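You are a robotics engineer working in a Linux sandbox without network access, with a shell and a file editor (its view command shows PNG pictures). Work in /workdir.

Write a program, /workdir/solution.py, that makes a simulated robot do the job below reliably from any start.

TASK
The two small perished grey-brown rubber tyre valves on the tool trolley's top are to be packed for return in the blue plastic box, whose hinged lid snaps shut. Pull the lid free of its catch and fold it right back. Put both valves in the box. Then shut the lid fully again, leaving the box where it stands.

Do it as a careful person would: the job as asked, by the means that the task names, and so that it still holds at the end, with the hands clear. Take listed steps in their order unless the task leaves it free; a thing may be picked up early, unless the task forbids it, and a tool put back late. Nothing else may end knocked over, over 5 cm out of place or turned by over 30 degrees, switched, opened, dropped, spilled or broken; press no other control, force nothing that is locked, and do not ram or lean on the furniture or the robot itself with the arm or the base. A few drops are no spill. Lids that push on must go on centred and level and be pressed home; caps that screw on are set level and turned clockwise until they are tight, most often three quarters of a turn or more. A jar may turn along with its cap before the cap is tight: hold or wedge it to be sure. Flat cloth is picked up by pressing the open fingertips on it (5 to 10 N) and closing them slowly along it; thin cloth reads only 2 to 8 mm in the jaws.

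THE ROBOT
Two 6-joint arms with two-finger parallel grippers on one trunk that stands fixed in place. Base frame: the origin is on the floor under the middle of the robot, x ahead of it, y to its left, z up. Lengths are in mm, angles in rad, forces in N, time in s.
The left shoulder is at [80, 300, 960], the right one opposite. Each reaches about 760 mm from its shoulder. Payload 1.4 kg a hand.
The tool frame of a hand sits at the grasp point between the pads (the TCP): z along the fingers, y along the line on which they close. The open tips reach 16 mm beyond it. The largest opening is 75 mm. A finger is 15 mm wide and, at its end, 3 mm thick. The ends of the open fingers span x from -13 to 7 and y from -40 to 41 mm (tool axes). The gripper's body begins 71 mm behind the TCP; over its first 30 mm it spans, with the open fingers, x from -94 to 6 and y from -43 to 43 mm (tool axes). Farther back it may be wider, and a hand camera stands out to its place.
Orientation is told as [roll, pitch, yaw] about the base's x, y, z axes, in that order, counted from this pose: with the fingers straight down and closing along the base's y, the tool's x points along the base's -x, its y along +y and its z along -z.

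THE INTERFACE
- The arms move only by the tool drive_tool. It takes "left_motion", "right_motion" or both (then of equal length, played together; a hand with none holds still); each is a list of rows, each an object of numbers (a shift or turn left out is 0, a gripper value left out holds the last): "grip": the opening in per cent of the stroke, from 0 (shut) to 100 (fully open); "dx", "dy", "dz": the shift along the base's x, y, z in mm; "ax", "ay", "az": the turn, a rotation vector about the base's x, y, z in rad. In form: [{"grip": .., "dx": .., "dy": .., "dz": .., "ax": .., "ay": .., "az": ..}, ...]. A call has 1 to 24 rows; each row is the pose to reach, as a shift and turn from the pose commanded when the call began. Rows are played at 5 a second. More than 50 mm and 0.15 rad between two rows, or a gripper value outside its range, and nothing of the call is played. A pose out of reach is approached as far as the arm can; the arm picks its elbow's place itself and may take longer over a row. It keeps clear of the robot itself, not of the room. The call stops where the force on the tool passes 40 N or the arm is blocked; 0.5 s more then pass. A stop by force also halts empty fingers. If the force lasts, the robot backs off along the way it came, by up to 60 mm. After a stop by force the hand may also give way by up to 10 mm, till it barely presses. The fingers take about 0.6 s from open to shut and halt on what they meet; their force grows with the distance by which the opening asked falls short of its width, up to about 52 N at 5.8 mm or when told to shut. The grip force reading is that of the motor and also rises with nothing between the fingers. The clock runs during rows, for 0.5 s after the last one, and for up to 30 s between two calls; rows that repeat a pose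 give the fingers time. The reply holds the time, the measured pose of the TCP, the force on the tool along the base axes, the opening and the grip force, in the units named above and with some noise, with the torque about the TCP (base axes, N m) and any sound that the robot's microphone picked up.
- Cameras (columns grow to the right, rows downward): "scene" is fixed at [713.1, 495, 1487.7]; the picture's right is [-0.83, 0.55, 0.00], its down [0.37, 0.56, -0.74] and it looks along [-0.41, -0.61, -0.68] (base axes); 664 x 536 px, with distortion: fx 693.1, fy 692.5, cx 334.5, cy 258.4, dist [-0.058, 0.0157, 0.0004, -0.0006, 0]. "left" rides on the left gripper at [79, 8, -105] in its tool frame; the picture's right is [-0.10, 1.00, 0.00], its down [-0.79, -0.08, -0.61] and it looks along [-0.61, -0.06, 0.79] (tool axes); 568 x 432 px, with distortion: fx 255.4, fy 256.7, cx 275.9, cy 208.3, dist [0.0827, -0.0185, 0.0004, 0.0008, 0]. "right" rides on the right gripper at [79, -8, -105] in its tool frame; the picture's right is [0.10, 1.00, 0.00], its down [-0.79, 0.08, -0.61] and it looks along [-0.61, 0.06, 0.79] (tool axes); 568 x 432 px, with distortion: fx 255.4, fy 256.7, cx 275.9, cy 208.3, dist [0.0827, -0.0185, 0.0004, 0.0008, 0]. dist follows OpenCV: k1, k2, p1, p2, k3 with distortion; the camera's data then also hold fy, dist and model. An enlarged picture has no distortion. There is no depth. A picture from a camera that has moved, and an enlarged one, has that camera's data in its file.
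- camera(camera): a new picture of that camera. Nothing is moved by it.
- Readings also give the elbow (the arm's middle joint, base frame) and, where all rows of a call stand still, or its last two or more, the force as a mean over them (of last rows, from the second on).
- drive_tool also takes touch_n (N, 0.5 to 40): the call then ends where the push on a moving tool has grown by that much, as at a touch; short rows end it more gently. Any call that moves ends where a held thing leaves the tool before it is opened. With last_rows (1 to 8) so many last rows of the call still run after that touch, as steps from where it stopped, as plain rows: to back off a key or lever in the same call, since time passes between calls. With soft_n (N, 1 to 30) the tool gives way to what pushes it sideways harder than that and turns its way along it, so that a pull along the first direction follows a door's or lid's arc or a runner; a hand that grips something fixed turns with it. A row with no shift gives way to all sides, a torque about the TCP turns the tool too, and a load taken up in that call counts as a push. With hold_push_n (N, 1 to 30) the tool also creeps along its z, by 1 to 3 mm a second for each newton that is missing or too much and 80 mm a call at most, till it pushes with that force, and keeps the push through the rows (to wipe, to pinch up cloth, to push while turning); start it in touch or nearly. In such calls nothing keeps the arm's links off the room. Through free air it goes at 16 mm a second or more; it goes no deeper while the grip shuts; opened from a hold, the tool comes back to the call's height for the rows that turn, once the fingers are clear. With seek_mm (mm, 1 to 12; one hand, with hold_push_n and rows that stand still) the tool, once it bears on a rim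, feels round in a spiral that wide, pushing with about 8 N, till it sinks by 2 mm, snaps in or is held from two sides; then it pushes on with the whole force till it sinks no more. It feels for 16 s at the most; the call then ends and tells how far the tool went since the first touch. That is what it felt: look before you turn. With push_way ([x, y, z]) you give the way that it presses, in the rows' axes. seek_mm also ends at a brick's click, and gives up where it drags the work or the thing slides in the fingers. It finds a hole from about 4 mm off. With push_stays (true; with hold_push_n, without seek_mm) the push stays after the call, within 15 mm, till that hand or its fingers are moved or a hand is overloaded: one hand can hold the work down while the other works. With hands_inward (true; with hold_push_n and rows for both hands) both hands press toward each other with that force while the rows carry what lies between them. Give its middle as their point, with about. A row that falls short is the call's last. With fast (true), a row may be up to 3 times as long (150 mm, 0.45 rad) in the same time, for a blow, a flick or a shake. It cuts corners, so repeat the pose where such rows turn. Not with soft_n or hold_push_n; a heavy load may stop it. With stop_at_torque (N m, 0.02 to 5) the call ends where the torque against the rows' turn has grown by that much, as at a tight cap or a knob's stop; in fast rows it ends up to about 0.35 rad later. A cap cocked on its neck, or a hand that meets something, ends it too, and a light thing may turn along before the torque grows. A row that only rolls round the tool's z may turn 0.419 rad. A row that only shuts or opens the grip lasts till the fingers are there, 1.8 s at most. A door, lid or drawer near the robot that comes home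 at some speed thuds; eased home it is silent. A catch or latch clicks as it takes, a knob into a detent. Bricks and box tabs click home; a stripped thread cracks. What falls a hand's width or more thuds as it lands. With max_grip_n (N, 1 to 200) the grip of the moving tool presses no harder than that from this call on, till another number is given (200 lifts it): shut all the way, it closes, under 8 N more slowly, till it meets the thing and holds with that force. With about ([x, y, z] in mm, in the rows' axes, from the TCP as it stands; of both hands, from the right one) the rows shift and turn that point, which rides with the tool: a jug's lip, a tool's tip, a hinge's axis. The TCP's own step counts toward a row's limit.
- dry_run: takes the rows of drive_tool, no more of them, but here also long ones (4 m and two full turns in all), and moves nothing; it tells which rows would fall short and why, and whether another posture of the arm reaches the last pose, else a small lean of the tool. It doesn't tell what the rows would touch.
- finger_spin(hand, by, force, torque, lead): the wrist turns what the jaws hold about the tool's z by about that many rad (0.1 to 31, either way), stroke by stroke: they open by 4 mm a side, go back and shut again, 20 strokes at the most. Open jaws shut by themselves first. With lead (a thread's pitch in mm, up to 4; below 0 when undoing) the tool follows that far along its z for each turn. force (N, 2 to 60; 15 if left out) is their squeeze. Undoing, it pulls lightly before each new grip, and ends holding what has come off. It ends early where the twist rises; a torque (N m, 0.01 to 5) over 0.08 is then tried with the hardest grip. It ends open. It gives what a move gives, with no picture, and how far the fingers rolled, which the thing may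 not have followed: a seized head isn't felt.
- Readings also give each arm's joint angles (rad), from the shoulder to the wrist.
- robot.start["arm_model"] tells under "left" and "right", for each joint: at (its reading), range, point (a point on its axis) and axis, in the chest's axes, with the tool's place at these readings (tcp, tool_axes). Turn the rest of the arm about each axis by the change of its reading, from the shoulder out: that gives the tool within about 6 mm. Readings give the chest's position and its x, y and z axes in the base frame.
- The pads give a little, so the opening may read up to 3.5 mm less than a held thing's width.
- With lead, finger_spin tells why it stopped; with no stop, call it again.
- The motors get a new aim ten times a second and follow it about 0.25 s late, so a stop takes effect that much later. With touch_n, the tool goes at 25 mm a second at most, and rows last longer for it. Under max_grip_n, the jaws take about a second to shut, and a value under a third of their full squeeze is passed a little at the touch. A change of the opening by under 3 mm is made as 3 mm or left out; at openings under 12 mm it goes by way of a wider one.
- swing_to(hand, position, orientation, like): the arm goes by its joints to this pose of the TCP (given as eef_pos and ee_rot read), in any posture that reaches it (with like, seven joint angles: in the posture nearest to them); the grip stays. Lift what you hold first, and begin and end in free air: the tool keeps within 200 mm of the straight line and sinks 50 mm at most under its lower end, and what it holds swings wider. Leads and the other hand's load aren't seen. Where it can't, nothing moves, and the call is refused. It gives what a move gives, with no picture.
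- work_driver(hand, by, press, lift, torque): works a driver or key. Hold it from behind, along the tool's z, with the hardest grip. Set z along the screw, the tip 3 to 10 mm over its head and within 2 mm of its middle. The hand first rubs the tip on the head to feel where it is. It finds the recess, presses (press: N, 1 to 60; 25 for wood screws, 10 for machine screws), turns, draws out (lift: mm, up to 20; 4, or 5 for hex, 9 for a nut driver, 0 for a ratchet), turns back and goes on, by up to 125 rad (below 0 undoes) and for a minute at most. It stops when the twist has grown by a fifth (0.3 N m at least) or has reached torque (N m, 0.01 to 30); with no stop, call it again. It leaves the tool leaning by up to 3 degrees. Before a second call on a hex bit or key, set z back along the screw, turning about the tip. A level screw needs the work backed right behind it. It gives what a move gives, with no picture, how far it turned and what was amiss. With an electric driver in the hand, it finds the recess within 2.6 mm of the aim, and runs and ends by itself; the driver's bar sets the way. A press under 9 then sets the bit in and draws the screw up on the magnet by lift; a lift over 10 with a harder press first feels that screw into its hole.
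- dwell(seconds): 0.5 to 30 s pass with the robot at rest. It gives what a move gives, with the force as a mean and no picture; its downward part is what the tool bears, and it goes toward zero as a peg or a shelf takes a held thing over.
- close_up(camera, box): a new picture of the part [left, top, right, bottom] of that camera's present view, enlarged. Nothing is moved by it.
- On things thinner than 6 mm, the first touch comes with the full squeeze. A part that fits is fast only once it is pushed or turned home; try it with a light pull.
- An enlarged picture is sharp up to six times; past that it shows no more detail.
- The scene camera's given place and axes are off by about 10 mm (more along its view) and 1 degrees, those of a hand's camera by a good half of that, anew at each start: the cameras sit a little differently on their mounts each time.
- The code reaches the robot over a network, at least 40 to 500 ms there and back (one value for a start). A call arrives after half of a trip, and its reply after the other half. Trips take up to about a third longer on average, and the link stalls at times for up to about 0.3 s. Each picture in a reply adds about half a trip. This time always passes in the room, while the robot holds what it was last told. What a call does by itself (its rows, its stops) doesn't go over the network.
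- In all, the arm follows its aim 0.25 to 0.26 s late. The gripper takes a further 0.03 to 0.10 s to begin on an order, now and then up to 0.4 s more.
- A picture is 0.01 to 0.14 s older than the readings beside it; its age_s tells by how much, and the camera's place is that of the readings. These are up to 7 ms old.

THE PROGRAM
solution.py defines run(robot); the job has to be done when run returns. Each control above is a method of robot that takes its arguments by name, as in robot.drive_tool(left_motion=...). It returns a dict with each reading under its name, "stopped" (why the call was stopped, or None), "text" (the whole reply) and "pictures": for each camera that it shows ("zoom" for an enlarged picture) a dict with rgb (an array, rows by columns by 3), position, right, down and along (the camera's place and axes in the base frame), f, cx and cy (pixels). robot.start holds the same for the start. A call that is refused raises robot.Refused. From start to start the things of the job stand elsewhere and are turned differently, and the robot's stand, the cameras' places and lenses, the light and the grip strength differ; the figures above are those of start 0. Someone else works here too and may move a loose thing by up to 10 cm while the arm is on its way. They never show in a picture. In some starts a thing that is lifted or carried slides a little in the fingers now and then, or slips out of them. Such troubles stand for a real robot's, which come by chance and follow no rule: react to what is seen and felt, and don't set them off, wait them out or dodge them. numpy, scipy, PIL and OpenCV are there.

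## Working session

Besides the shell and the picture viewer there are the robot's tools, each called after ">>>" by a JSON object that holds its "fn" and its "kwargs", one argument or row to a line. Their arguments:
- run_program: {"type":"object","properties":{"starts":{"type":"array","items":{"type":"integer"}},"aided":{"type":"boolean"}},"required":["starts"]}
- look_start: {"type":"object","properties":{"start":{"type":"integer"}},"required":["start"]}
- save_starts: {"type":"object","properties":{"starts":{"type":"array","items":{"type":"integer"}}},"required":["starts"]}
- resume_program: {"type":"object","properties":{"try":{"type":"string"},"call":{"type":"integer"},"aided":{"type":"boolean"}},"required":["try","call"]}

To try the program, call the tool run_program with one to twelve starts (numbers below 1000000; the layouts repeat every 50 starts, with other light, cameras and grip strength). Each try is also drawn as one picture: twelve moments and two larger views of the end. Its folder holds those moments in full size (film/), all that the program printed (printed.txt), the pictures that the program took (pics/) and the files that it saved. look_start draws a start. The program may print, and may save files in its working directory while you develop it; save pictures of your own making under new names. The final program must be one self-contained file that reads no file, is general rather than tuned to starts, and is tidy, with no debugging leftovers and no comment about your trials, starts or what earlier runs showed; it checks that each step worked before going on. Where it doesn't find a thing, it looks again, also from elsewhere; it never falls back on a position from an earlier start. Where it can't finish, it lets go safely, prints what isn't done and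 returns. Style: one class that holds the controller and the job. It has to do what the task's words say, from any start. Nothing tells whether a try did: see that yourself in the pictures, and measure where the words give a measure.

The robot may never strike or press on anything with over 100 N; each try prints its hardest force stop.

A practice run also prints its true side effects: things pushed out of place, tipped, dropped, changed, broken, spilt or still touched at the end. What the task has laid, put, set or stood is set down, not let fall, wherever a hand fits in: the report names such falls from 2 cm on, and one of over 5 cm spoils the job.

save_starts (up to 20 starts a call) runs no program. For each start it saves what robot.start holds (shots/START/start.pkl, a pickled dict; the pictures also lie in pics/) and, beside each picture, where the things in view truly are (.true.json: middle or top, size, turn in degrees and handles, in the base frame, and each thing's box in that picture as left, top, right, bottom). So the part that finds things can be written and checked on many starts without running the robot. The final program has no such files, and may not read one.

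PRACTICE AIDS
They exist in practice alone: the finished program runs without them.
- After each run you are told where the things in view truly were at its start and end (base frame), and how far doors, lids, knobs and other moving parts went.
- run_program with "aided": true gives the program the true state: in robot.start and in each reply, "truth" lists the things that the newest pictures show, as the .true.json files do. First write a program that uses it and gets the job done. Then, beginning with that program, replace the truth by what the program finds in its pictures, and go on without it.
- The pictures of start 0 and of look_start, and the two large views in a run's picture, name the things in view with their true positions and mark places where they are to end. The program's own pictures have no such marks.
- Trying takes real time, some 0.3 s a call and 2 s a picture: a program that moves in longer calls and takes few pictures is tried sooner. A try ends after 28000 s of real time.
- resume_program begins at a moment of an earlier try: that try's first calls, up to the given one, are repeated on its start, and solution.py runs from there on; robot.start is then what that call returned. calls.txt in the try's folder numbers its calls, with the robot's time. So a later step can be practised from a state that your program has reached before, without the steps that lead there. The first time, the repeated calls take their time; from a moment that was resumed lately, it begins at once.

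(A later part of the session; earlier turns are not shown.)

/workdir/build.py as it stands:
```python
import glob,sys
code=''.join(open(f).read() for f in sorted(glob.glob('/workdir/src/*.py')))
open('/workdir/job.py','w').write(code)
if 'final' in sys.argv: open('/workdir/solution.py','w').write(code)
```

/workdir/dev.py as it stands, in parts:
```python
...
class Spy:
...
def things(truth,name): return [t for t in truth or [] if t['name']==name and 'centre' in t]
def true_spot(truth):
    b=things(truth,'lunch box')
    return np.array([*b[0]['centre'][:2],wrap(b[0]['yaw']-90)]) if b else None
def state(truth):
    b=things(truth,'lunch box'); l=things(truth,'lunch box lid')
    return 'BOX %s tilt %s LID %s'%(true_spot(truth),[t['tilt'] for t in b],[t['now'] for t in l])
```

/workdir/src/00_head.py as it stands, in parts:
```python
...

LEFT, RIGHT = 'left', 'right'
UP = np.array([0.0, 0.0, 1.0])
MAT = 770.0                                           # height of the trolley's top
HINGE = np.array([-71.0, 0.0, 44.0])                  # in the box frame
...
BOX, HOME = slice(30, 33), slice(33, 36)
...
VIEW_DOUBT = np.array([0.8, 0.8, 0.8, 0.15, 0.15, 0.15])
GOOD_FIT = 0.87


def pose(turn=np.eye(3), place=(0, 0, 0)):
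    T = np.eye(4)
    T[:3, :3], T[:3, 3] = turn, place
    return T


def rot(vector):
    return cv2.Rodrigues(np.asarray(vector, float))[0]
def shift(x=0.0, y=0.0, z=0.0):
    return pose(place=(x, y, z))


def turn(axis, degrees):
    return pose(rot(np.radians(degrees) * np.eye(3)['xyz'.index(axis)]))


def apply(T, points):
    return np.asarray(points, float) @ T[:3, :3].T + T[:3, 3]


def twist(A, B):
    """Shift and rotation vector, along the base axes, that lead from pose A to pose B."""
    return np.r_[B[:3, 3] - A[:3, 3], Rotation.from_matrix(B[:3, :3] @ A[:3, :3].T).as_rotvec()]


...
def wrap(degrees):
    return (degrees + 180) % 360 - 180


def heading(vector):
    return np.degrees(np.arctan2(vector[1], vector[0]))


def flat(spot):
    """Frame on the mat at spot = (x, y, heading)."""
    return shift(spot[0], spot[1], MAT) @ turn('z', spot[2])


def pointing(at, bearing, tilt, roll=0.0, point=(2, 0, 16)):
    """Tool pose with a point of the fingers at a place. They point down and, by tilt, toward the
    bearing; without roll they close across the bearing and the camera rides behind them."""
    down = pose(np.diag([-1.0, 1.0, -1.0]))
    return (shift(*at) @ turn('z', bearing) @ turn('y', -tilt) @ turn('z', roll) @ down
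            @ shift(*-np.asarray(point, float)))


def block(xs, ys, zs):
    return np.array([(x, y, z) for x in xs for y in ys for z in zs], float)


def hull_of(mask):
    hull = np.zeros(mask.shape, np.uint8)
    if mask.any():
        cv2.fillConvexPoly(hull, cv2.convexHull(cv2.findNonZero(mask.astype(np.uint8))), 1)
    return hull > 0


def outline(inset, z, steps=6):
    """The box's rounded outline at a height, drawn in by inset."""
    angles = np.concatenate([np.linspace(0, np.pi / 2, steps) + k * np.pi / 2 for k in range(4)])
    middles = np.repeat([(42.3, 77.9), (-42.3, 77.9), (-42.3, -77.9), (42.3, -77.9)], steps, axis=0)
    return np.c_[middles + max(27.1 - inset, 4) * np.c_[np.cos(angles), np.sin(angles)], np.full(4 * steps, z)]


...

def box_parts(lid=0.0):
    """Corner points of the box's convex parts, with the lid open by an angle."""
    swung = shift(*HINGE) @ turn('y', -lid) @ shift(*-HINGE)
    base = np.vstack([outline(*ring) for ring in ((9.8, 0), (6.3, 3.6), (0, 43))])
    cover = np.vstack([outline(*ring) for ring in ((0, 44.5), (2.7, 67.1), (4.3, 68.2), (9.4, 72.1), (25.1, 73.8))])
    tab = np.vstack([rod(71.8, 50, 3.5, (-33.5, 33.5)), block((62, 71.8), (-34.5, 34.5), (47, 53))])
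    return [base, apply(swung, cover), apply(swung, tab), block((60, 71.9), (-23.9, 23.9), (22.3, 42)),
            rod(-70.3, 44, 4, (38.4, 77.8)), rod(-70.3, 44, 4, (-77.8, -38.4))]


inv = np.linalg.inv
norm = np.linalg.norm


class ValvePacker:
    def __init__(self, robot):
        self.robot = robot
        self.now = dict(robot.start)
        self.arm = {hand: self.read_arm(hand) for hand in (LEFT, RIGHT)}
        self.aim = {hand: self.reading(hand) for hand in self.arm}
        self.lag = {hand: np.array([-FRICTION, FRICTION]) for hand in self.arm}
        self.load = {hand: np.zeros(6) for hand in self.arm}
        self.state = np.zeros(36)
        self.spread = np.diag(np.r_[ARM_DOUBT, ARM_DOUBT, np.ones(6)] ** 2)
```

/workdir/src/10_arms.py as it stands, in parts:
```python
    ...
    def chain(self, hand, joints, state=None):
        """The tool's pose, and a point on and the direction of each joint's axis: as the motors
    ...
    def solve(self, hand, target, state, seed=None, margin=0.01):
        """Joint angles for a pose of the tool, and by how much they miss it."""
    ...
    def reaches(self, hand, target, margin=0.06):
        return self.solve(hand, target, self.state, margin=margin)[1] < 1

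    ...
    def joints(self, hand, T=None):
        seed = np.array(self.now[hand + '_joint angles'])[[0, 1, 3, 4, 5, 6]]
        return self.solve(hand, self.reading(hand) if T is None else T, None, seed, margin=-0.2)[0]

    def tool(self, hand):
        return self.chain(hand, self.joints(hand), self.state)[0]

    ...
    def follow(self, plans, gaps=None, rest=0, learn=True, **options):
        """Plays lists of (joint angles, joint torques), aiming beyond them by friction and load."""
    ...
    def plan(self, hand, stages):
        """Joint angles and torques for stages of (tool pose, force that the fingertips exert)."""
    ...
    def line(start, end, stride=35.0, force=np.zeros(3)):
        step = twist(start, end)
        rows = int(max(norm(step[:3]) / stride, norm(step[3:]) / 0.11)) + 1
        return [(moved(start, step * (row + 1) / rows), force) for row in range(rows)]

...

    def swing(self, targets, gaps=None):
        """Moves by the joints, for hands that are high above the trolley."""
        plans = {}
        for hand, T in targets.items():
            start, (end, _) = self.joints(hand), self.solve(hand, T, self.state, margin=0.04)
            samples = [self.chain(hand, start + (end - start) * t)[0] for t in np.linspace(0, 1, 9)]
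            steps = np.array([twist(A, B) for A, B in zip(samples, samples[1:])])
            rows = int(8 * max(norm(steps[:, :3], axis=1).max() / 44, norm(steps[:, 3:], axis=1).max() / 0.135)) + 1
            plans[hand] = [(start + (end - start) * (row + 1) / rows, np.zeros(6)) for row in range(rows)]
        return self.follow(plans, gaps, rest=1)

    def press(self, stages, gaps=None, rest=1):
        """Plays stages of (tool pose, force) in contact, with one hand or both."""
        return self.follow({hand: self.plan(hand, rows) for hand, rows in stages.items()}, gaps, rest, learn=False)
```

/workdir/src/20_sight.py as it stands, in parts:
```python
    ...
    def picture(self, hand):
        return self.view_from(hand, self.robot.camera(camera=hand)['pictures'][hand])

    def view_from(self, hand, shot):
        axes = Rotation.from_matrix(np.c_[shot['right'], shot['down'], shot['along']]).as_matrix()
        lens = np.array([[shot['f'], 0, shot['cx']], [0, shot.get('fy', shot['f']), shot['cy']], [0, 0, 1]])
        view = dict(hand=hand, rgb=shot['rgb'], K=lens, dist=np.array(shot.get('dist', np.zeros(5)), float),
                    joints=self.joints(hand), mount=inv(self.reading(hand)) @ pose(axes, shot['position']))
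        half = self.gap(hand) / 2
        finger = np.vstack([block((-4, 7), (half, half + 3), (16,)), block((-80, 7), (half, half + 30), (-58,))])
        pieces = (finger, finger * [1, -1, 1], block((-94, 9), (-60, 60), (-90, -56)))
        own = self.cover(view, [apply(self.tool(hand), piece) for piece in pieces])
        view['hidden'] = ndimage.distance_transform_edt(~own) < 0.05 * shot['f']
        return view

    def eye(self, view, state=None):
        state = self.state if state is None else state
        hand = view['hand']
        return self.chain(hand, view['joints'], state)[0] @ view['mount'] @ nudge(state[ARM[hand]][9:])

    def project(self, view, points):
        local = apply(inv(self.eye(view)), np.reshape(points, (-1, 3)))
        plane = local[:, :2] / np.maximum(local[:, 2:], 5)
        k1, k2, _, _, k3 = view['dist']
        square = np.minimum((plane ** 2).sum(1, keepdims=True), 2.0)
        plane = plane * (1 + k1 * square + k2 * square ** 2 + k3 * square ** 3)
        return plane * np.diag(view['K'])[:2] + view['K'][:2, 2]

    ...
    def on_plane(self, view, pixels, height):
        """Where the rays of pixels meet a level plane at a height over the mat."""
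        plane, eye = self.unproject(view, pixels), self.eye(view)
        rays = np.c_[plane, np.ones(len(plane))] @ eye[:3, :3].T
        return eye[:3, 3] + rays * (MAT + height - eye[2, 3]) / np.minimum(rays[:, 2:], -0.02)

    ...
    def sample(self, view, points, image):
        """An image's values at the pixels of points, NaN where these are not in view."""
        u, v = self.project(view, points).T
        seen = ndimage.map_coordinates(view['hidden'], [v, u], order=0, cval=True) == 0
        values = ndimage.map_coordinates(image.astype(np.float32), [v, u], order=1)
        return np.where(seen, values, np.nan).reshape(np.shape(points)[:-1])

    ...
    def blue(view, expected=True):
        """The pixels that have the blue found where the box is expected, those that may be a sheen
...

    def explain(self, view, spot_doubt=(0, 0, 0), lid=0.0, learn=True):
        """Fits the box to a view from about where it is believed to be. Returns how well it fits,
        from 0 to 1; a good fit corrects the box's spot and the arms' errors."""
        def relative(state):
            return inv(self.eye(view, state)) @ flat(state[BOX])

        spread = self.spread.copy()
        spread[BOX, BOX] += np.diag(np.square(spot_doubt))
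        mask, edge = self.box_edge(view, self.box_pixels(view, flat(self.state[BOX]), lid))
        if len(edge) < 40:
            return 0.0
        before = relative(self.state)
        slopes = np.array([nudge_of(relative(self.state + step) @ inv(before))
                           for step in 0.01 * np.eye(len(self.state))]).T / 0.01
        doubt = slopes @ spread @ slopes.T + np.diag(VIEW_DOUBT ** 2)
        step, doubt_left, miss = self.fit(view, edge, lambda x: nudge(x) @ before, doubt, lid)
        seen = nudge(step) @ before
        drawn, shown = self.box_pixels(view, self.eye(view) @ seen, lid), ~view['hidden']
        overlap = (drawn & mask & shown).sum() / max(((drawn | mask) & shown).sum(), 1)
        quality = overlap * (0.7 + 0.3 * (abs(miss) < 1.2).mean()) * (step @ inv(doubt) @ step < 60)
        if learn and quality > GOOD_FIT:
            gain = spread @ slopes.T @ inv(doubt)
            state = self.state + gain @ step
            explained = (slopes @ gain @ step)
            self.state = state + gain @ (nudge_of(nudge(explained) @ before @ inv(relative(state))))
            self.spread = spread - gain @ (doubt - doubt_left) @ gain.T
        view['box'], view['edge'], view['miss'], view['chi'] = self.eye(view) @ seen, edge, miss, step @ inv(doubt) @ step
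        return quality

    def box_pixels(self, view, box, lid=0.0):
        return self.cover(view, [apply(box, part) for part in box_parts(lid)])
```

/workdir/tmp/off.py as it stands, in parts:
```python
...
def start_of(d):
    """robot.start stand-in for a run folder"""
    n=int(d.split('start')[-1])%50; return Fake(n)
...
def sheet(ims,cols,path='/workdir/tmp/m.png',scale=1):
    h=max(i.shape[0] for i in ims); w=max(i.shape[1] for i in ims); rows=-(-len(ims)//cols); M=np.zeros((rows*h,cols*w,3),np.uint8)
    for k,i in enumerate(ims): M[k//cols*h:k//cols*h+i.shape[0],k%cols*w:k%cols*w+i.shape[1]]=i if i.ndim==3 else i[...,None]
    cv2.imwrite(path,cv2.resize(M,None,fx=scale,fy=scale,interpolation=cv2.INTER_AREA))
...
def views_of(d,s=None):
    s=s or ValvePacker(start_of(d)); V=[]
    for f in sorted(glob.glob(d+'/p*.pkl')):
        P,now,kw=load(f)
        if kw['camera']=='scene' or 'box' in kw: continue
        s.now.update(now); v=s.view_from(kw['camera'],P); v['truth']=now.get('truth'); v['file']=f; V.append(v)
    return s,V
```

View /workdir/tmp/m.png

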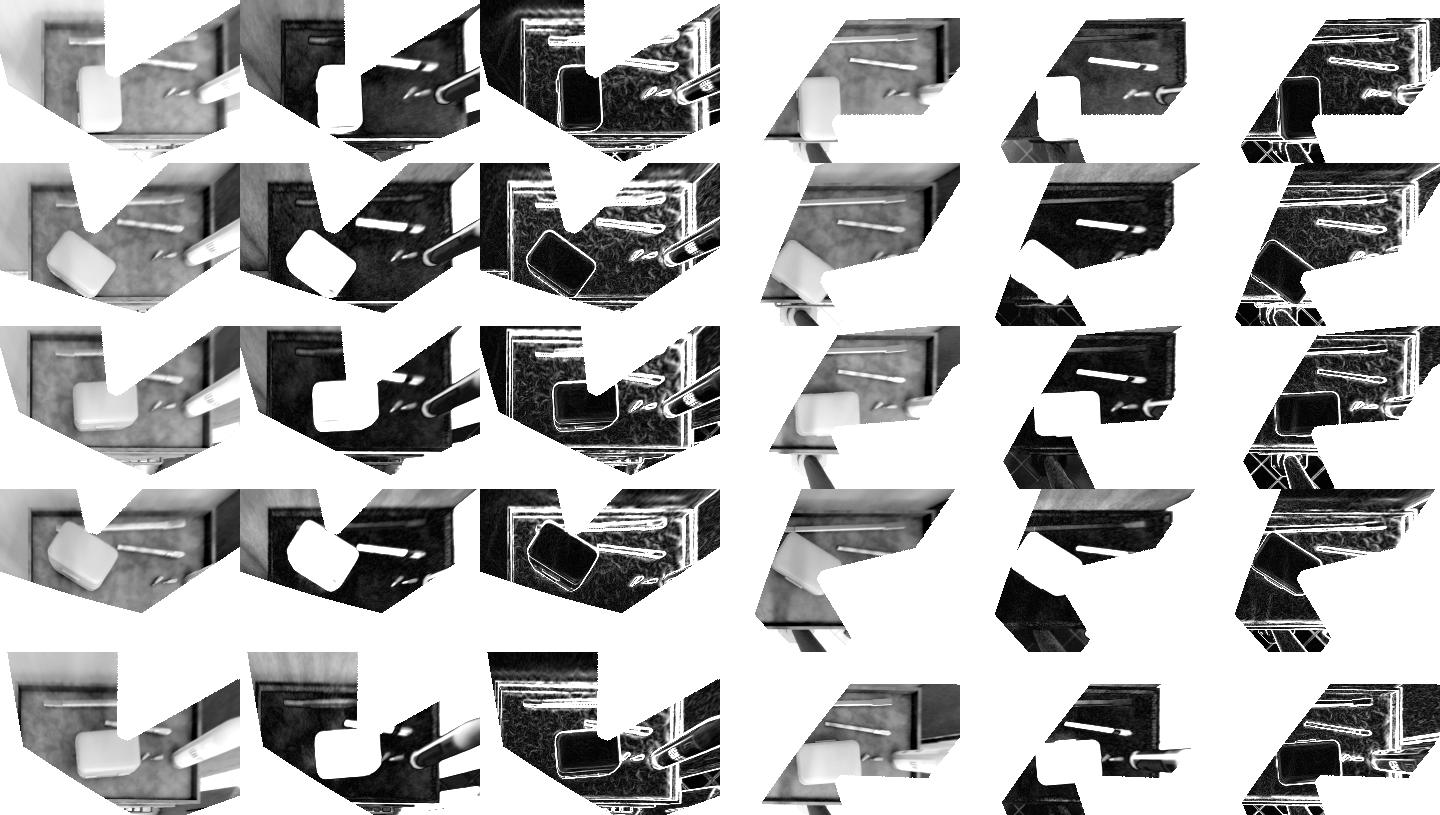

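```bash
cd /workdir && python - <<'E'
p='src/00_head.py'; t=open(p).read()
t=t.replace('''GOOD_FIT = 0.87
''','''GOOD_FIT = 0.87

CELL = 5.0                                            # of the map of the trolley's top
GRID = np.stack(np.meshgrid(np.arange(250, 900, CELL), np.arange(-450, 520, CELL), indexing='ij'), -1)
LOW, TALL = 22.0, 200.0                               # heights allowed for flat and for bulky things


class Failed(Exception):
    """A step of the job that could not be done."""
''')
t=t.replace('''def box_parts(lid=0.0):
    """Corner points of the box's convex parts, with the lid open by an angle."""
    swung = shift(*HINGE) @ turn('y', -lid) @ shift(*-HINGE)
''','''def swing_of(lid):
    return shift(*HINGE) @ turn('y', -lid) @ shift(*-HINGE)


def box_parts(lid=0.0):
    """Corner points of the box's convex parts, with the lid open by an angle."""
    swung = swing_of(lid)
''')
t=t.replace('''inv = np.linalg.inv
norm = np.linalg.norm

''','''def beside_box(points):
    """How far points of the box frame lie outside its upright walls."""
    return norm(np.maximum(abs(points[..., :2]) - (42.3, 77.9), 0), axis=-1) - 27.1


def hand_parts(gap):
    """Corner points of the hand's convex parts in the tool frame: fingers, body, wrist and camera."""
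    finger = np.vstack([block((-4, 7), (gap / 2, gap / 2 + 3), (16,)), block((-80, 7), (gap / 2, gap / 2 + 30), (-58,))])
    return [finger, finger * [1, -1, 1], block((-94, 7), (-46, 46), (-68, -101)), block((-84, -4), (-40, 40), (-101, -220)),
            block((0, 60), (-12, 12), (-105, -130)), block((60, 100), (-25, 25), (-92, -130))]


def fill(part, count=5):
    """Points throughout a part with eight corners."""
    corners = part[np.lexsort(part.T)].reshape(2, 2, 2, 3)
    weights = np.linspace([1, 0], [0, 1], count)
    return np.einsum('ai,bj,ck,ijkx->abcx', weights, weights, weights, corners).reshape(-1, 3)

''')
t=t.replace('''LEFT, RIGHT = 'left', 'right'
''','''inv, norm = np.linalg.inv, np.linalg.norm

LEFT, RIGHT = 'left', 'right'
OTHER = {LEFT: RIGHT, RIGHT: LEFT}
''')
t=t.replace('''np.ones(6)] ** 2)
''','''np.ones(6)] ** 2)
        self.lid = None                               # its angle, once the box is found
        self.touched = False
        self.views = []
        self.off_low = self.off_tall = np.full(GRID.shape[:2], 1e3)
        self.tilts = {}
''')
open(p,'w').write(t)

p='src/20_sight.py'; t=open(p).read()
a=t.index("        half = self.gap(hand) / 2"); b=t.index("        return view\n")
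t=t[:a]+'''        own = hand_parts(self.gap(hand))[:2] + [block((-94, 9), (-60, 60), (-90, -56))]
        parts = [apply(self.tool(hand), part) for part in own]
        for part in hand_parts(self.gap(OTHER[hand])):
            part = apply(self.tool(OTHER[hand]), part)
            if apply(inv(self.eye(view)), part)[:, 2].min() > 20:
                parts.append(part)
        view['hidden'] = ndimage.distance_transform_edt(~self.cover(view, parts)) < 0.05 * shot['f']
'''+t[b:]
t=t.replace("def explain(self, view, spot_doubt=(0, 0, 0), lid=0.0, learn=True):","def explain(self, view, lid=0.0, learn=True):")
t=t.replace('''        spread = self.spread.copy()
        spread[BOX, BOX] += np.diag(np.square(spot_doubt))
''','''        spread, view['close'] = self.spread, 0.0
''')
t=t.replace('''        view['box'], view['edge']''','''        view['close'] = (abs(miss) < 0.7).mean()
        view['box'], view['edge']''')
open(p,'w').write(t)
E
cat > src/30_survey.py <<'E'
    # ------------------------------------------------------------------ the trolley's top

    def box(self):
        return flat(self.state[BOX])

    def mat_pixels(self, view):
        """The pixels of the bare mat, which is smooth and coloured as next to the box, and those
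        where the box or a hand is in the way."""
        colour = np.log(cv2.GaussianBlur(view['rgb'].astype(np.float32), (0, 0), 1.0) + 12)
        blocked = view['hidden'] | ndimage.binary_dilation(self.box_pixels(view, self.box(), self.lid), iterations=4)
        ring = apply(self.box(), np.vstack([outline(-width, 0, 12) for width in (15, 30, 45, 60)]))
        ring = ring[self.sample(view, ring, blocked) == 0]
        if len(ring) < 10:
            return np.zeros_like(blocked), np.ones_like(blocked)
        u, v = self.project(view, ring).round().astype(int).T
        change = colour - np.median(colour[v, u], axis=0)
        light = change.mean(2)
        plain = (abs(light) < 0.65) & (norm(change - light[..., None], axis=2) < 0.14) & (np.hypot(*np.gradient(light)) < 0.05)
        labels, _ = ndimage.label(ndimage.binary_opening(plain & ~blocked, np.ones((5, 5))))
        touching = np.bincount(labels[v, u], minlength=labels.max() + 1) >= 0.1 * len(ring)
        return ndimage.binary_dilation(touching[labels] & (labels > 0), iterations=2), blocked

    def chart(self):
        """Maps the distances to flat things, the rim among them, and to bulky ones."""
        cells = np.dstack([GRID, np.full(GRID.shape[:2], MAT)])
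        bare = seen = 0
        for view in self.views:
            mat, blocked = self.mat_pixels(view)
            shown = self.sample(view, cells, blocked) == 0
            bare, seen = bare + (shown & (self.sample(view, cells, mat) > 0.5)), seen + shown
        beside = beside_box(apply(inv(self.box()), cells))
        free = (bare > 0.34 * seen) | (beside < 4) | ((seen == 0) & (beside < 25))
        labels, _ = ndimage.label(free)
        free = labels == labels.flat[beside.argmin()]
        within = ndimage.binary_erosion(hull_of(free), iterations=3)
        cores = (ndimage.distance_transform_edt(~free & (seen > 0) & hull_of(free)) * CELL > 24) & within
        self.off_low = ndimage.distance_transform_edt(free) * CELL
        self.off_tall = ndimage.distance_transform_edt(~cores) * CELL - 24 if cores.any() else np.full(free.shape, 1e3)

    @staticmethod
    def on_map(layer, points):
        cells = (points[..., :2] - GRID[0, 0]) / CELL
        return ndimage.map_coordinates(layer, np.moveaxis(cells, -1, 0), order=1, mode='nearest')

    def clearance(self, T, gap=0.0, fingers=True, box=True):
        """The least distance of a hand from the mat and the things on it."""
        points = apply(T, np.vstack([fill(part) for part in hand_parts(gap)[0 if fingers else 2:]]))
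        height = points[:, 2] - MAT
        distances = [height, np.maximum(self.on_map(self.off_low, points), height - LOW),
                     np.maximum(self.on_map(self.off_tall, points), height - TALL)]
        if box and self.lid is not None:
            base = apply(inv(self.box()), points)
            cover, wall = apply(inv(swing_of(self.lid)), base), beside_box(base)
            distances += [np.maximum(abs(wall) if self.lid > 90 else wall, height - 44),
                          np.maximum(beside_box(cover), abs(cover[:, 2] - 60) - 16)]
        return np.min(distances)

    def travel(self, targets, gaps=None):
        """Moves by the joints, with the arm raised on the way as far as the things require."""
        plans = {}
        for hand, T in targets.items():
            start, (end, _) = self.joints(hand), self.solve(hand, T, self.state, margin=0.03)
            gap, routes = max(self.gap(hand), (gaps or {}).get(hand, 0)), []
            for lift in (0, 0.12, 0.25, 0.4):
                up = np.array([0, -lift, 0, 0, 0, 0])
                corners = [start, start + up, end + up, end] if lift else [start, end]
                route = np.vstack([self.joint_line(hand, a, b) for a, b in zip(corners, corners[1:])])
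                room = [self.clearance(self.chain(hand, joints, self.state)[0], gap) for joints in (start, *route)]
                routes.append((min(min(room) - min(room[0], room[-1], 40) + 3, 0), -lift, route))
                if routes[-1][0] == 0:
                    break
            plans[hand] = [(joints, np.zeros(6)) for joints in max(routes, key=lambda r: r[:2])[2]]
        return self.follow(plans, gaps, rest=1)

    def park(self, *hands):
        places = {LEFT: ((300, 380, 1010), 15), RIGHT: ((260, -270, 1020), 10)}
        return self.travel({hand: pointing(*places[hand], 8) for hand in hands})

    # ------------------------------------------------------------------ finding the box

    def look(self, hand, target, distance=340.0, roll=0.0, tilt=0):
        """Takes a picture of a place from as steeply above as the arm allows."""
        bearing = heading(np.subtract(target, self.arm[hand]['points'][0]))
        point = np.array([79, 0, -105]) + distance * np.array([-0.34, 0, 0.94])
        for tilt in range(tilt, 76, 4):
            T = pointing(target, bearing, tilt, roll, point)
            if self.clearance(T) > (45 if self.lid is not None else 130) and self.reaches(hand, T, 0.08):
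                self.travel({hand: T}, {hand: 0})
                break
        return self.picture(hand)

    def blue_patches(self, view):
        """Middle and heading of each blue patch that could be the box or a part of it."""
        size = np.array(view['hidden'].shape)
        places = self.on_plane(view, np.argwhere(np.ones(size))[:, ::-1], 60).reshape(*size, 3)[..., :2]
        in_reach = (abs(places - (540, 50)) < (260, 420)).all(2) & ~view['hidden']
        labels, _ = ndimage.label(ndimage.binary_opening(self.blue(view, in_reach)[0] & in_reach, np.ones((7, 7))))
        sizes, patches = np.bincount(labels.ravel()), []
        for label in np.argsort(-sizes[1:])[:3] + 1:
            middle, sides, angle = cv2.minAreaRect(places[labels == label].astype(np.float32))
            if 45 < min(sides) and max(sides) < 400:
                patches.append(np.array([*middle, angle + 90 * (sides[0] > sides[1])]))
        return patches

    def suppose(self, spot, doubt):
        """Takes the box to be at a spot, whatever was known of it before."""
        self.state[BOX] = spot
        self.spread[BOX], self.spread[:, BOX] = 0, 0
        self.spread[BOX, BOX] = np.diag(np.square(doubt))

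    def recognise(self, view, lid=0.0, headings=None):
        """Tries the box on each blue patch of a view; keeps the best fit if it is a good one."""
        kept, trials = (self.state.copy(), self.spread.copy()), []
        for patch in self.blue_patches(view):
            for facing in headings or (patch[2], patch[2] + 90):
                self.state, self.spread = kept[0].copy(), kept[1].copy()
                self.suppose((*patch[:2], facing), (50, 50, 20))
                trials.append((self.explain(view, lid), self.state, self.spread))
        quality, *best = max(trials, key=lambda trial: trial[0], default=(0,))
        self.state, self.spread = best if quality > GOOD_FIT else kept
        return quality > GOOD_FIT

    def search_box(self):
        for hand, place in ((LEFT, (480, 170)), (LEFT, (480, 20)), (LEFT, (620, 230)), (RIGHT, (420, -100))):
            self.park(OTHER[hand])
            view = self.look(hand, (*place, MAT + 40), 400)
            if self.recognise(view):
                return view
            for patch in self.blue_patches(view):
                view = self.look(hand, (*patch[:2], MAT + 40), 380)
                if self.recognise(view):
                    return view
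        raise Failed('the blue box was not found')

    def face_front(self):
        """Fits all views with either long side as the front and keeps the better; returns its lead."""
        kept, trials = (self.state, self.spread), []
        for flip in (0, 180):
            self.state, self.spread = kept[0].copy(), kept[1].copy()
            self.suppose(kept[0][BOX] + (0, 0, flip), (15, 15, 6))
            scores = [view['close'] * (self.explain(view) > GOOD_FIT) for view in self.views]
            trials.append((sum(view['close'] for view in self.views), self.state, self.spread))
        trials.sort(key=lambda trial: trial[0])
        _, self.state, self.spread = trials[1]
        return trials[1][0] - trials[0][0]

    def survey(self):
        """Finds the box, which way it faces and what else is on the trolley, and calibrates the arms on it."""
        self.lid, self.views = None, []
        self.views.append(self.search_box())
        self.lid, middle = 0.0, apply(self.box(), (0, 0, 40))
        self.park(RIGHT)
        self.views += [self.look(LEFT, middle, 340, roll) for roll in (-95, -45, 20, 80)]
        for roll, tilt in ((45, 28), (-45, 28), (-95, 28), (95, 28), (None, None)):
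            before = self.state, self.spread
            if self.face_front() > 0.3 or roll is None:
                break
            self.state, self.spread = before
            self.views.append(self.look(LEFT, middle, 300, roll, tilt))
        self.chart()
        self.park(LEFT)
        for roll in (-70, 0, 50):
            self.views.append(self.look(RIGHT, middle, 340, roll))
            self.explain(self.views[-1])
        self.chart()

E
python - <<'E'
p='/workdir/src/10_arms.py'; t=open(p).read()
a=t.index("    def swing("); b=t.index("    def press(")
t=t[:a]+'''    def joint_line(self, hand, start, end):
        samples = [self.chain(hand, joints)[0] for joints in np.linspace(start, end, 9)]
        steps = np.array([twist(A, B) for A, B in zip(samples, samples[1:])])
        rows = int(8 * max(norm(steps[:, :3], axis=1).max() / 44, norm(steps[:, 3:], axis=1).max() / 0.135)) + 1
        return np.linspace(start, end, rows + 1)[1:]

'''+t[b:]
open(p,'w').write(t)
E
python build.py
cat >> dev.py <<'E'
def dump(s,name,**kw):
    d={k:v for k,v in s.__dict__.items() if k not in('robot','now','views','arm')}; d.update(kw); pickle.dump(d,open(name,'wb'))
def chart_image(s):
    im=np.dstack([np.clip(s.off_low*2,0,255)*(s.off_low>0)+40*(s.off_low>0)]*3).clip(0,255).astype(np.uint8); im[s.off_tall<=0]=(0,0,255)
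    im=cv2.resize(im,None,fx=2,fy=2,interpolation=cv2.INTER_NEAREST)
    px=lambda p:np.round(((np.array(p)[...,:2]-GRID[0,0])/CELL+.5)*2).astype(np.int32)[...,::-1]
    cv2.polylines(im,[px(apply(s.box(),outline(0,0)))],True,(255,100,0)); cv2.circle(im,px(apply(s.box(),(75,0,0))).tolist(),3,(255,100,0))
    return im,px
E
cat > solution.py <<'E'
import sys; sys.path.insert(0,'/workdir')
from dev import *
def run(robot):
    r=Spy(robot); s=ValvePacker(r); spot=true_spot(r.truth)
    s.follow({h:s.plan(h,s.line(s.tool(h),pointing((320,y,1000),0,8))) for h,y in((LEFT,300),(RIGHT,-300))},{LEFT:0,RIGHT:0})
    s.survey(); e=s.state[BOX]-spot; e[2]=wrap(e[2])
    print('err',e,'views',len(s.views),np.round([v['close'] for v in s.views],2).tolist(),s.now['clock']); dump(s,'s.pkl')
E
```

```text
(no output)
```

>>> {"fn": "run_program", "kwargs": {
  "starts": [57,60,79,63],
  "aided": true
}}

```text
start 57: the program crashed; ended at 22 s after 13 calls; force stops 0; side effects: none; picture: runs/039_start57/film.png
truly, at the start (base frame, mm): lunch box lid middle [478.0, 205.0, 837.0], turned to -0.0 degrees (shut 0.0, open 105.0); perished snap-in valve middle [523.0, -100.0, 779.0], turned -133.0 degrees; perished snap-in valve middle [523.0, -149.0, 779.0], turned -172.0 degrees; leak finder bottle middle [520.0, -245.0, 865.0], turned -110.0 degrees; lunch box middle [475.0, 206.0, 791.0], turned 78.0 degrees; fire hose nozzle middle [670.0, -465.0, 975.0], turned -90.0 degrees; paste brush middle [643.0, -73.0, 778.0], turned -98.0 degrees; sockets drawer middle [488.0, 45.0, 676.0], slid to 0.0 (shut 0.0, open 349.0); spanners drawer middle [488.0, 45.0, 601.0], slid to 0.0 (shut 0.0, open 349.0); long tyre lever middle [740.0, 45.0, 777.0], turned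 -88.0 degrees
truly, at the end (base frame, mm): lunch box lid middle [478.0, 205.0, 837.0], turned to -0.0 degrees (shut 0.0, open 105.0); perished snap-in valve middle [523.0, -100.0, 779.0], turned -133.0 degrees; perished snap-in valve middle [523.0, -149.0, 779.0], turned -172.0 degrees; lunch box middle [475.0, 206.0, 791.0], turned 78.0 degrees; leak finder bottle middle [520.0, -245.0, 865.0], turned -110.0 degrees; sockets drawer middle [488.0, 45.0, 676.0], slid to 0.0 (shut 0.0, open 349.0); paste brush middle [643.0, -73.0, 778.0], turned -98.0 degrees; long tyre lever middle [740.0, 45.0, 777.0], turned -88.0 degrees
truly, parts that move: lunch box lid turns from 0 (shut) to 105 (open) degrees: -0 at the start, -0 to -0 on the way, -0 at the end; sockets drawer slides from 0 (shut) to 349 (open) mm: 0 at the start, 0 to 0 on the way, 0 at the end; spanners drawer slides from 0 (shut) to 349 (open) mm: 0 at the start, 0 to 0 on the way, 0 at the end
Traceback (most recent call last):
  File "solution.py", line 6, in run
    s.survey(); e=s.state[BOX]-spot; e[2]=wrap(e[2])
    ~~~~~~~~^^
  File "/workdir/job.py", line 637, in survey
    if self.face_front() > 0.3 or roll is None:
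       ~~~~~~~~~~~~~~~^^
  File "/workdir/job.py", line 622, in face_front
    scores = [view['close'] * (self.explain(view) > GOOD_FIT) for view in self.views]
              ~~~~^^^^^^^^^
KeyError: 'close'

start 60: the program crashed; ended at 19 s after 13 calls; force stops 0; side effects: none; picture: runs/039_start60/film.png
truly, at the start (base frame, mm): lunch box lid middle [474.0, 30.0, 837.0], turned to -0.0 degrees (shut 0.0, open 105.0); perished snap-in valve middle [573.0, -150.0, 779.0], turned -133.0 degrees; perished snap-in valve middle [573.0, -199.0, 779.0], turned -172.0 degrees; leak finder bottle middle [570.0, -295.0, 865.0], turned -110.0 degrees; lunch box middle [477.0, 30.0, 791.0], turned -91.0 degrees; paste brush middle [693.0, -123.0, 778.0], turned -98.0 degrees; sockets drawer middle [538.0, -5.0, 676.0], slid to 0.0 (shut 0.0, open 349.0); spanners drawer middle [538.0, -5.0, 601.0], slid to 0.0 (shut 0.0, open 349.0)
truly, at the end (base frame, mm): lunch box lid middle [474.0, 30.0, 837.0], turned to -0.0 degrees (shut 0.0, open 105.0); perished snap-in valve middle [573.0, -150.0, 779.0], turned -133.0 degrees; perished snap-in valve middle [573.0, -199.0, 779.0], turned -172.0 degrees; lunch box middle [477.0, 30.0, 791.0], turned -91.0 degrees; sockets drawer middle [538.0, -5.0, 676.0], slid to 0.0 (shut 0.0, open 349.0); leak finder bottle middle [570.0, -295.0, 865.0], turned -110.0 degrees; paste brush middle [693.0, -123.0, 778.0], turned -98.0 degrees; spanners drawer middle [538.0, -5.0, 601.0], slid to 0.0 (shut 0.0, open 349.0); long tyre lever middle [790.0, -5.0, 777.0], turned -88.0 degrees
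truly, parts that move: lunch box lid turns from 0 (shut) to 105 (open) degrees: -0 at the start, -0 to -0 on the way, -0 at the end; sockets drawer slides from 0 (shut) to 349 (open) mm: 0 at the start, 0 to 0 on the way, 0 at the end; spanners drawer slides from 0 (shut) to 349 (open) mm: 0 at the start, 0 to 0 on the way, 0 at the end
Traceback (most recent call last):
  File "solution.py", line 6, in run
    s.survey(); e=s.state[BOX]-spot; e[2]=wrap(e[2])
    ~~~~~~~~^^
  File "/workdir/job.py", line 637, in survey
    if self.face_front() > 0.3 or roll is None:
       ~~~~~~~~~~~~~~~^^
  File "/workdir/job.py", line 622, in face_front
    scores = [view['close'] * (self.explain(view) > GOOD_FIT) for view in self.views]
              ~~~~^^^^^^^^^
KeyError: 'close'

start 79: the program crashed; ended at 17 s after 13 calls; force stops 0; side effects: none; picture: runs/039_start79/film.png
truly, at the start (base frame, mm): lunch box lid middle [625.0, 203.0, 837.0], turned to -0.0 degrees (shut 0.0, open 105.0); perished snap-in valve middle [573.0, -100.0, 779.0], turned -133.0 degrees; perished snap-in valve middle [573.0, -149.0, 779.0], turned -172.0 degrees; leak finder bottle middle [570.0, -245.0, 865.0], turned -110.0 degrees; lunch box middle [623.0, 205.0, 791.0], turned 48.0 degrees; sockets drawer middle [538.0, 45.0, 676.0], slid to 0.0 (shut 0.0, open 349.0); paste brush middle [693.0, -73.0, 778.0], turned -98.0 degrees; spanners drawer middle [538.0, 45.0, 601.0], slid to 0.0 (shut 0.0, open 349.0)
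truly, at the end (base frame, mm): lunch box lid middle [625.0, 203.0, 837.0], turned to -0.0 degrees (shut 0.0, open 105.0); perished snap-in valve middle [573.0, -100.0, 779.0], turned -133.0 degrees; perished snap-in valve middle [573.0, -149.0, 779.0], turned -172.0 degrees; lunch box middle [623.0, 205.0, 791.0], turned 48.0 degrees; leak finder bottle middle [570.0, -245.0, 865.0], turned -110.0 degrees; sockets drawer middle [538.0, 45.0, 676.0], slid to 0.0 (shut 0.0, open 349.0); long tyre lever middle [790.0, 45.0, 777.0], turned -88.0 degrees; paste brush middle [693.0, -73.0, 778.0], turned -98.0 degrees; spanners drawer middle [538.0, 45.0, 601.0], slid to 0.0 (shut 0.0, open 349.0)
truly, parts that move: lunch box lid turns from 0 (shut) to 105 (open) degrees: -0 at the start, -0 to -0 on the way, -0 at the end; sockets drawer slides from 0 (shut) to 349 (open) mm: 0 at the start, 0 to 0 on the way, 0 at the end; spanners drawer slides from 0 (shut) to 349 (open) mm: 0 at the start, 0 to 0 on the way, 0 at the end
Traceback (most recent call last):
  File "solution.py", line 6, in run
    s.survey(); e=s.state[BOX]-spot; e[2]=wrap(e[2])
    ~~~~~~~~^^
  File "/workdir/job.py", line 637, in survey
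    if self.face_front() > 0.3 or roll is None:
       ~~~~~~~~~~~~~~~^^
  File "/workdir/job.py", line 622, in face_front
    scores = [view['close'] * (self.explain(view) > GOOD_FIT) for view in self.views]
              ~~~~^^^^^^^^^
KeyError: 'close'

start 63: the program crashed; ended at 20 s after 13 calls; force stops 0; side effects: none; picture: runs/039_start63/film.png
truly, at the start (base frame, mm): lunch box lid middle [401.0, 55.0, 837.0], turned to -0.0 degrees (shut 0.0, open 105.0); perished snap-in valve middle [473.0, -150.0, 779.0], turned -133.0 degrees; perished snap-in valve middle [473.0, -199.0, 779.0], turned -172.0 degrees; leak finder bottle middle [470.0, -295.0, 865.0], turned -110.0 degrees; lunch box middle [403.0, 54.0, 791.0], turned -118.0 degrees; paste brush middle [593.0, -123.0, 778.0], turned -98.0 degrees; sockets drawer middle [438.0, -5.0, 676.0], slid to 0.0 (shut 0.0, open 349.0); fire hose nozzle middle [620.0, -515.0, 975.0], turned -90.0 degrees; spanners drawer middle [438.0, -5.0, 601.0], slid to 0.0 (shut 0.0, open 349.0); long tyre lever middle [690.0, -5.0, 777.0], turned -88.0 degrees
truly, at the end (base frame, mm): lunch box lid middle [401.0, 55.0, 837.0], turned to -0.0 degrees (shut 0.0, open 105.0); perished snap-in valve middle [473.0, -150.0, 779.0], turned -133.0 degrees; perished snap-in valve middle [473.0, -199.0, 779.0], turned -172.0 degrees; lunch box middle [403.0, 54.0, 791.0], turned -118.0 degrees; leak finder bottle middle [470.0, -295.0, 865.0], turned -110.0 degrees; sockets drawer middle [438.0, -5.0, 676.0], slid to 0.0 (shut 0.0, open 349.0); paste brush middle [593.0, -123.0, 778.0], turned -98.0 degrees; long tyre lever middle [690.0, -5.0, 777.0], turned -88.0 degrees; spanners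 drawer middle [438.0, -5.0, 601.0], slid to 0.0 (shut 0.0, open 349.0)
truly, parts that move: lunch box lid turns from 0 (shut) to 105 (open) degrees: -0 at the start, -0 to -0 on the way, -0 at the end; sockets drawer slides from 0 (shut) to 349 (open) mm: 0 at the start, 0 to 0 on the way, 0 at the end; spanners drawer slides from 0 (shut) to 349 (open) mm: 0 at the start, 0 to 0 on the way, 0 at the end
Traceback (most recent call last):
  File "solution.py", line 6, in run
    s.survey(); e=s.state[BOX]-spot; e[2]=wrap(e[2])
    ~~~~~~~~^^
  File "/workdir/job.py", line 637, in survey
    if self.face_front() > 0.3 or roll is None:
       ~~~~~~~~~~~~~~~^^
  File "/workdir/job.py", line 622, in face_front
    scores = [view['close'] * (self.explain(view) > GOOD_FIT) for view in self.views]
              ~~~~^^^^^^^^^
KeyError: 'close'
```

```bash
cd /workdir && python - <<'E'
p='src/30_survey.py'; t=open(p).read()
t=t.replace('''            scores = [view['close'] * (self.explain(view) > GOOD_FIT) for view in self.views]
''','''            for view in self.views:
                self.explain(view)
''')
open(p,'w').write(t)
E
python build.py
cat >> dev.py <<'E'
import sys,contextlib
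def logged(f):
    def run(robot):
        out=sys.stdout
        with open('log.txt','w') as log, contextlib.redirect_stdout(log):
            try: f(Spy(robot))
            except Exception as e:
                traceback.print_exc(file=log); tb=traceback.extract_tb(e.__traceback__)[-1]; print('EXC',repr(e)[:200],tb.name,tb.lineno,file=out)
    return run
def note(*a):
    print(*a); print(*a,file=sys.__stdout__)
E
cat > solution.py <<'E'
import sys; sys.path.insert(0,'/workdir')
from dev import *
@logged
def run(r):
    s=ValvePacker(r); spot=true_spot(r.truth)
    s.follow({h:s.plan(h,s.line(s.tool(h),pointing((320,y,1000),0,8))) for h,y in((LEFT,300),(RIGHT,-300))},{LEFT:0,RIGHT:0})
    s.survey(); e=s.state[BOX]-spot; e[2]=wrap(e[2])
    note('err',e,'views',len(s.views),np.round([v['close'] for v in s.views],2).tolist(),s.now['clock']); dump(s,'s.pkl')
E
cat > tmp/v4.py <<'E'
from off import *
ims=[]
for d in sorted(glob.glob('/workdir/runs/039_*')):
    s,V=views_of(d); print(s.recognise(V[0]),s.state[BOX]); s.views=V; s.lid=0.; print(s.face_front(),s.state[BOX],true_spot(V[0]['truth']),np.round([v['close'] for v in V],2).tolist()); s.chart()
    ims+=[cv2.resize(v['rgb'][...,::-1]//2+s.mat_pixels(v)[0][...,None]*np.uint8([0,60,0]),None,fx=.5,fy=.5) for v in V[:5]]+[chart_image(s)[0][::-1,::-1]]
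sheet(ims,6,scale=.8)
E
cd tmp; python v4.py
```

```text
True [476.4 204.8 166.2]
1.1669690064259566 [480.3 209.  349.1] [475. 206. -12.] [0.88, 0.89, 0.94, 0.99, 0.92]
True [483.7  35.4  -1.5]
0.8622861858711204 [479.2  28.1 178.3] [477.  30. 179.] [0.85, 0.79, 0.95, 0.86, 0.88]
True [404.6  53.3 153.2]
1.1129610863295878 [407.   53.9 153.1] [403.  54. 152.] [0.83, 0.59, 0.58, 0.86, 0.68]
True [607.  220.5 139.3]
0.7757179450463774 [617.4 209.3 318.5] [623. 205. -42.] [0.99, 0.97, 0.9, 0.98, 0.97]
```

View /workdir/tmp/m.png

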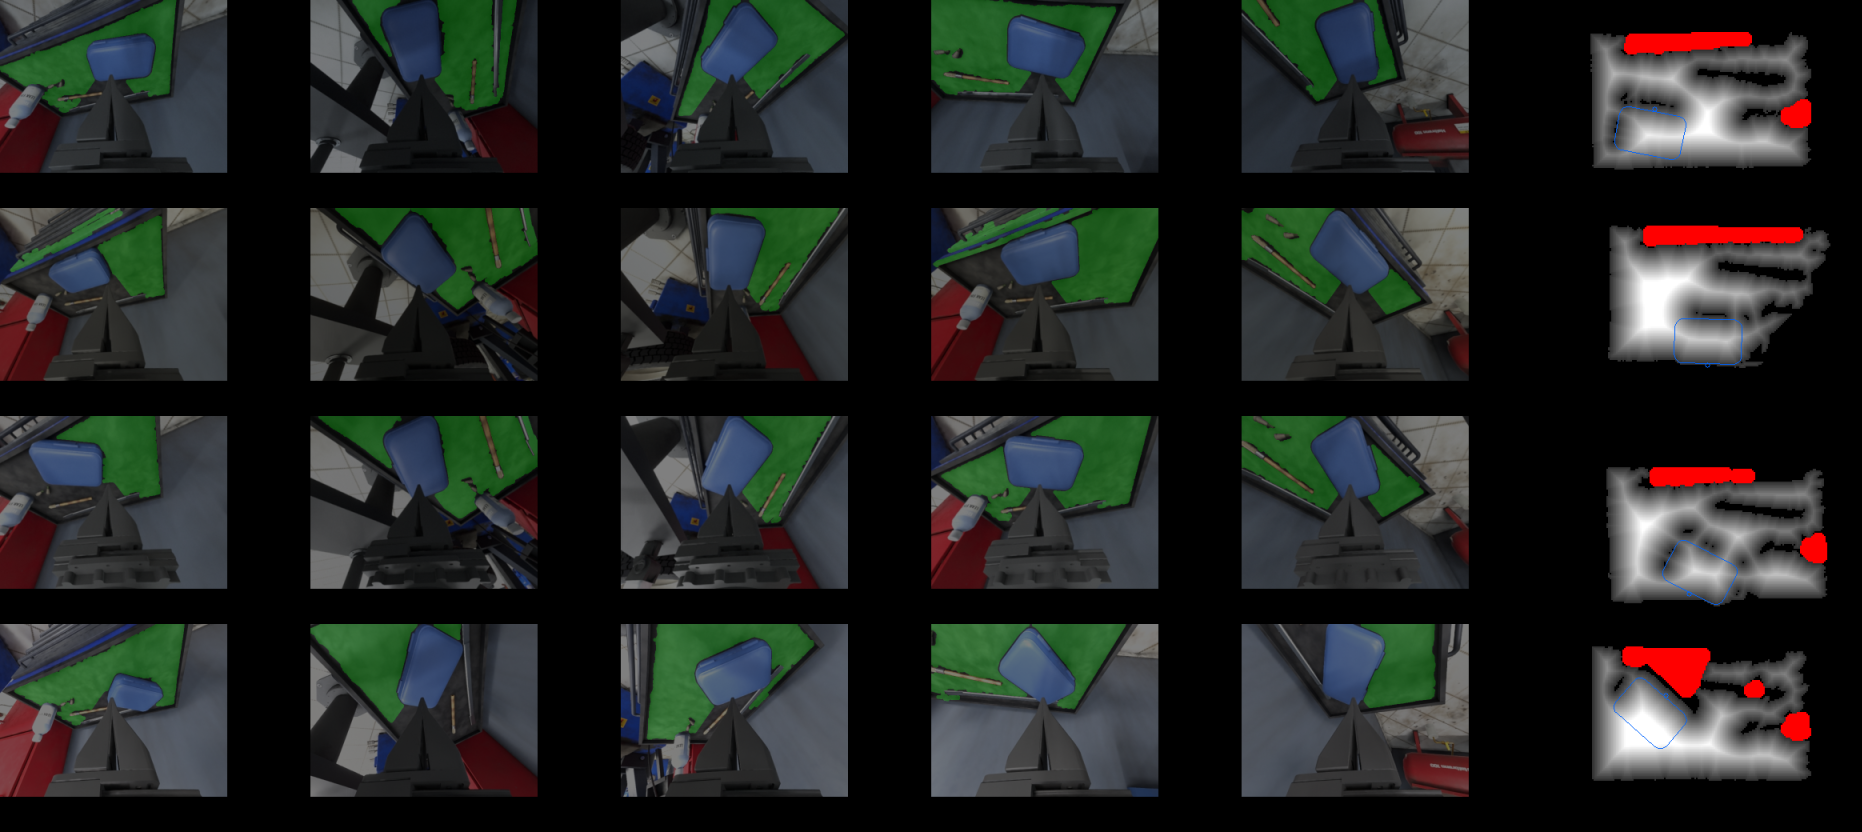

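```bash
cd /workdir && python - <<'E'
p='src/30_survey.py'; t=open(p).read()
a=t.index("    def mat_pixels("); b=t.index("    @staticmethod\n    def on_map")
t=t[:a]+'''    def against_mat(self, view):
        """Each pixel's colour, in logarithms, relative to the mat around the box, and the pixels
        where the box or a hand is in the way."""
        colour = np.log(cv2.GaussianBlur(view['rgb'].astype(np.float32), (0, 0), 1.0) + 12)
        blocked = view['hidden'] | (ndimage.distance_transform_edt(~self.box_pixels(view, self.box(), self.lid)) < 7)
        ring = apply(self.box(), np.vstack([outline(-width, 0, 12) for width in (15, 30, 45, 60)]))
        ring = ring[self.sample(view, ring, blocked) == 0]
        if len(ring) < 10:
            return colour, np.ones_like(blocked)
        u, v = self.project(view, ring).round().astype(int).T
        return colour - np.median(colour[v, u], axis=0), blocked

    def chart(self):
        """Maps the distances to flat things, the rim among them, and to bulky ones."""
        cells = np.dstack([GRID, np.full(GRID.shape[:2], MAT)])
        seen = coloured = uneven = 0
        for view in self.views:
            colour, blocked = self.against_mat(view)
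            light = colour.mean(2)
            odd = (light > 0.55) | (norm(colour - light[..., None], axis=2) > 0.14)
            shown = self.sample(view, cells, blocked) == 0
            seen += shown
            coloured += shown & (self.sample(view, cells, ndimage.binary_closing(odd, iterations=2)) > 0.5)
            uneven += shown & (self.sample(view, cells, odd | (light < -0.65) | (np.hypot(*np.gradient(light)) > 0.05)) > 0.5)
        beside = beside_box(apply(inv(self.box()), cells))
        free = ndimage.binary_opening((uneven < 0.5 * seen) | (beside < 4) | ((seen == 0) & (beside < 30)), iterations=2)
        labels, _ = ndimage.label(free)
        free = labels == labels.flat[beside.argmin()]
        cores = ndimage.distance_transform_edt((coloured > 0.7 * seen) & hull_of(free)) * CELL > 21
        self.off_low = ndimage.distance_transform_edt(free) * CELL
        self.off_tall = ndimage.distance_transform_edt(~cores) * CELL - 23 if cores.any() else np.full(free.shape, 1e3)

'''+t[b:]
open(p,'w').write(t)
E
python build.py
cat > tmp/v4.py <<'E'
from off import *
ims=[]
def marks(im,px,truth):
    v=sorted({tuple(t['centre'][:2]) for t in things(truth,'perished snap-in valve')})
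    if len(v)<2: return im
    xt,yt=v[-1][0]+50,v[-1][1]+145
    cv2.polylines(im,[px([(xt-212,yt-347),(xt+212,yt-347),(xt+212,yt+347),(xt-212,yt+347)])],True,(0,255,0)); cv2.circle(im,px((xt-53,yt-290)).tolist(),14,(0,255,255))
    for p in v: cv2.circle(im,px(p).tolist(),3,(0,255,255))
    return im
if __name__=='__main__':
  for d in sorted(glob.glob('/workdir/runs/03[89]_*')):
    s,V=views_of(d); s.recognise(V[0]); s.lid=0.
    for sel in ([V] if len(V)<6 else [[V[k] for k in(0,2,3,7,8)],[V[k] for k in(0,2,3,7,8,-6,-5,-1)]]):
        s.views=sel; s.face_front(); s.chart()
        ims+=[label(marks(*chart_image(s),start_of(d).start.get('truth') or V[0]['truth'])[::-1,::-1],d[-3:])]
  sheet(ims,4)
E
cd tmp; python v4.py
```

```text
(no output)
```

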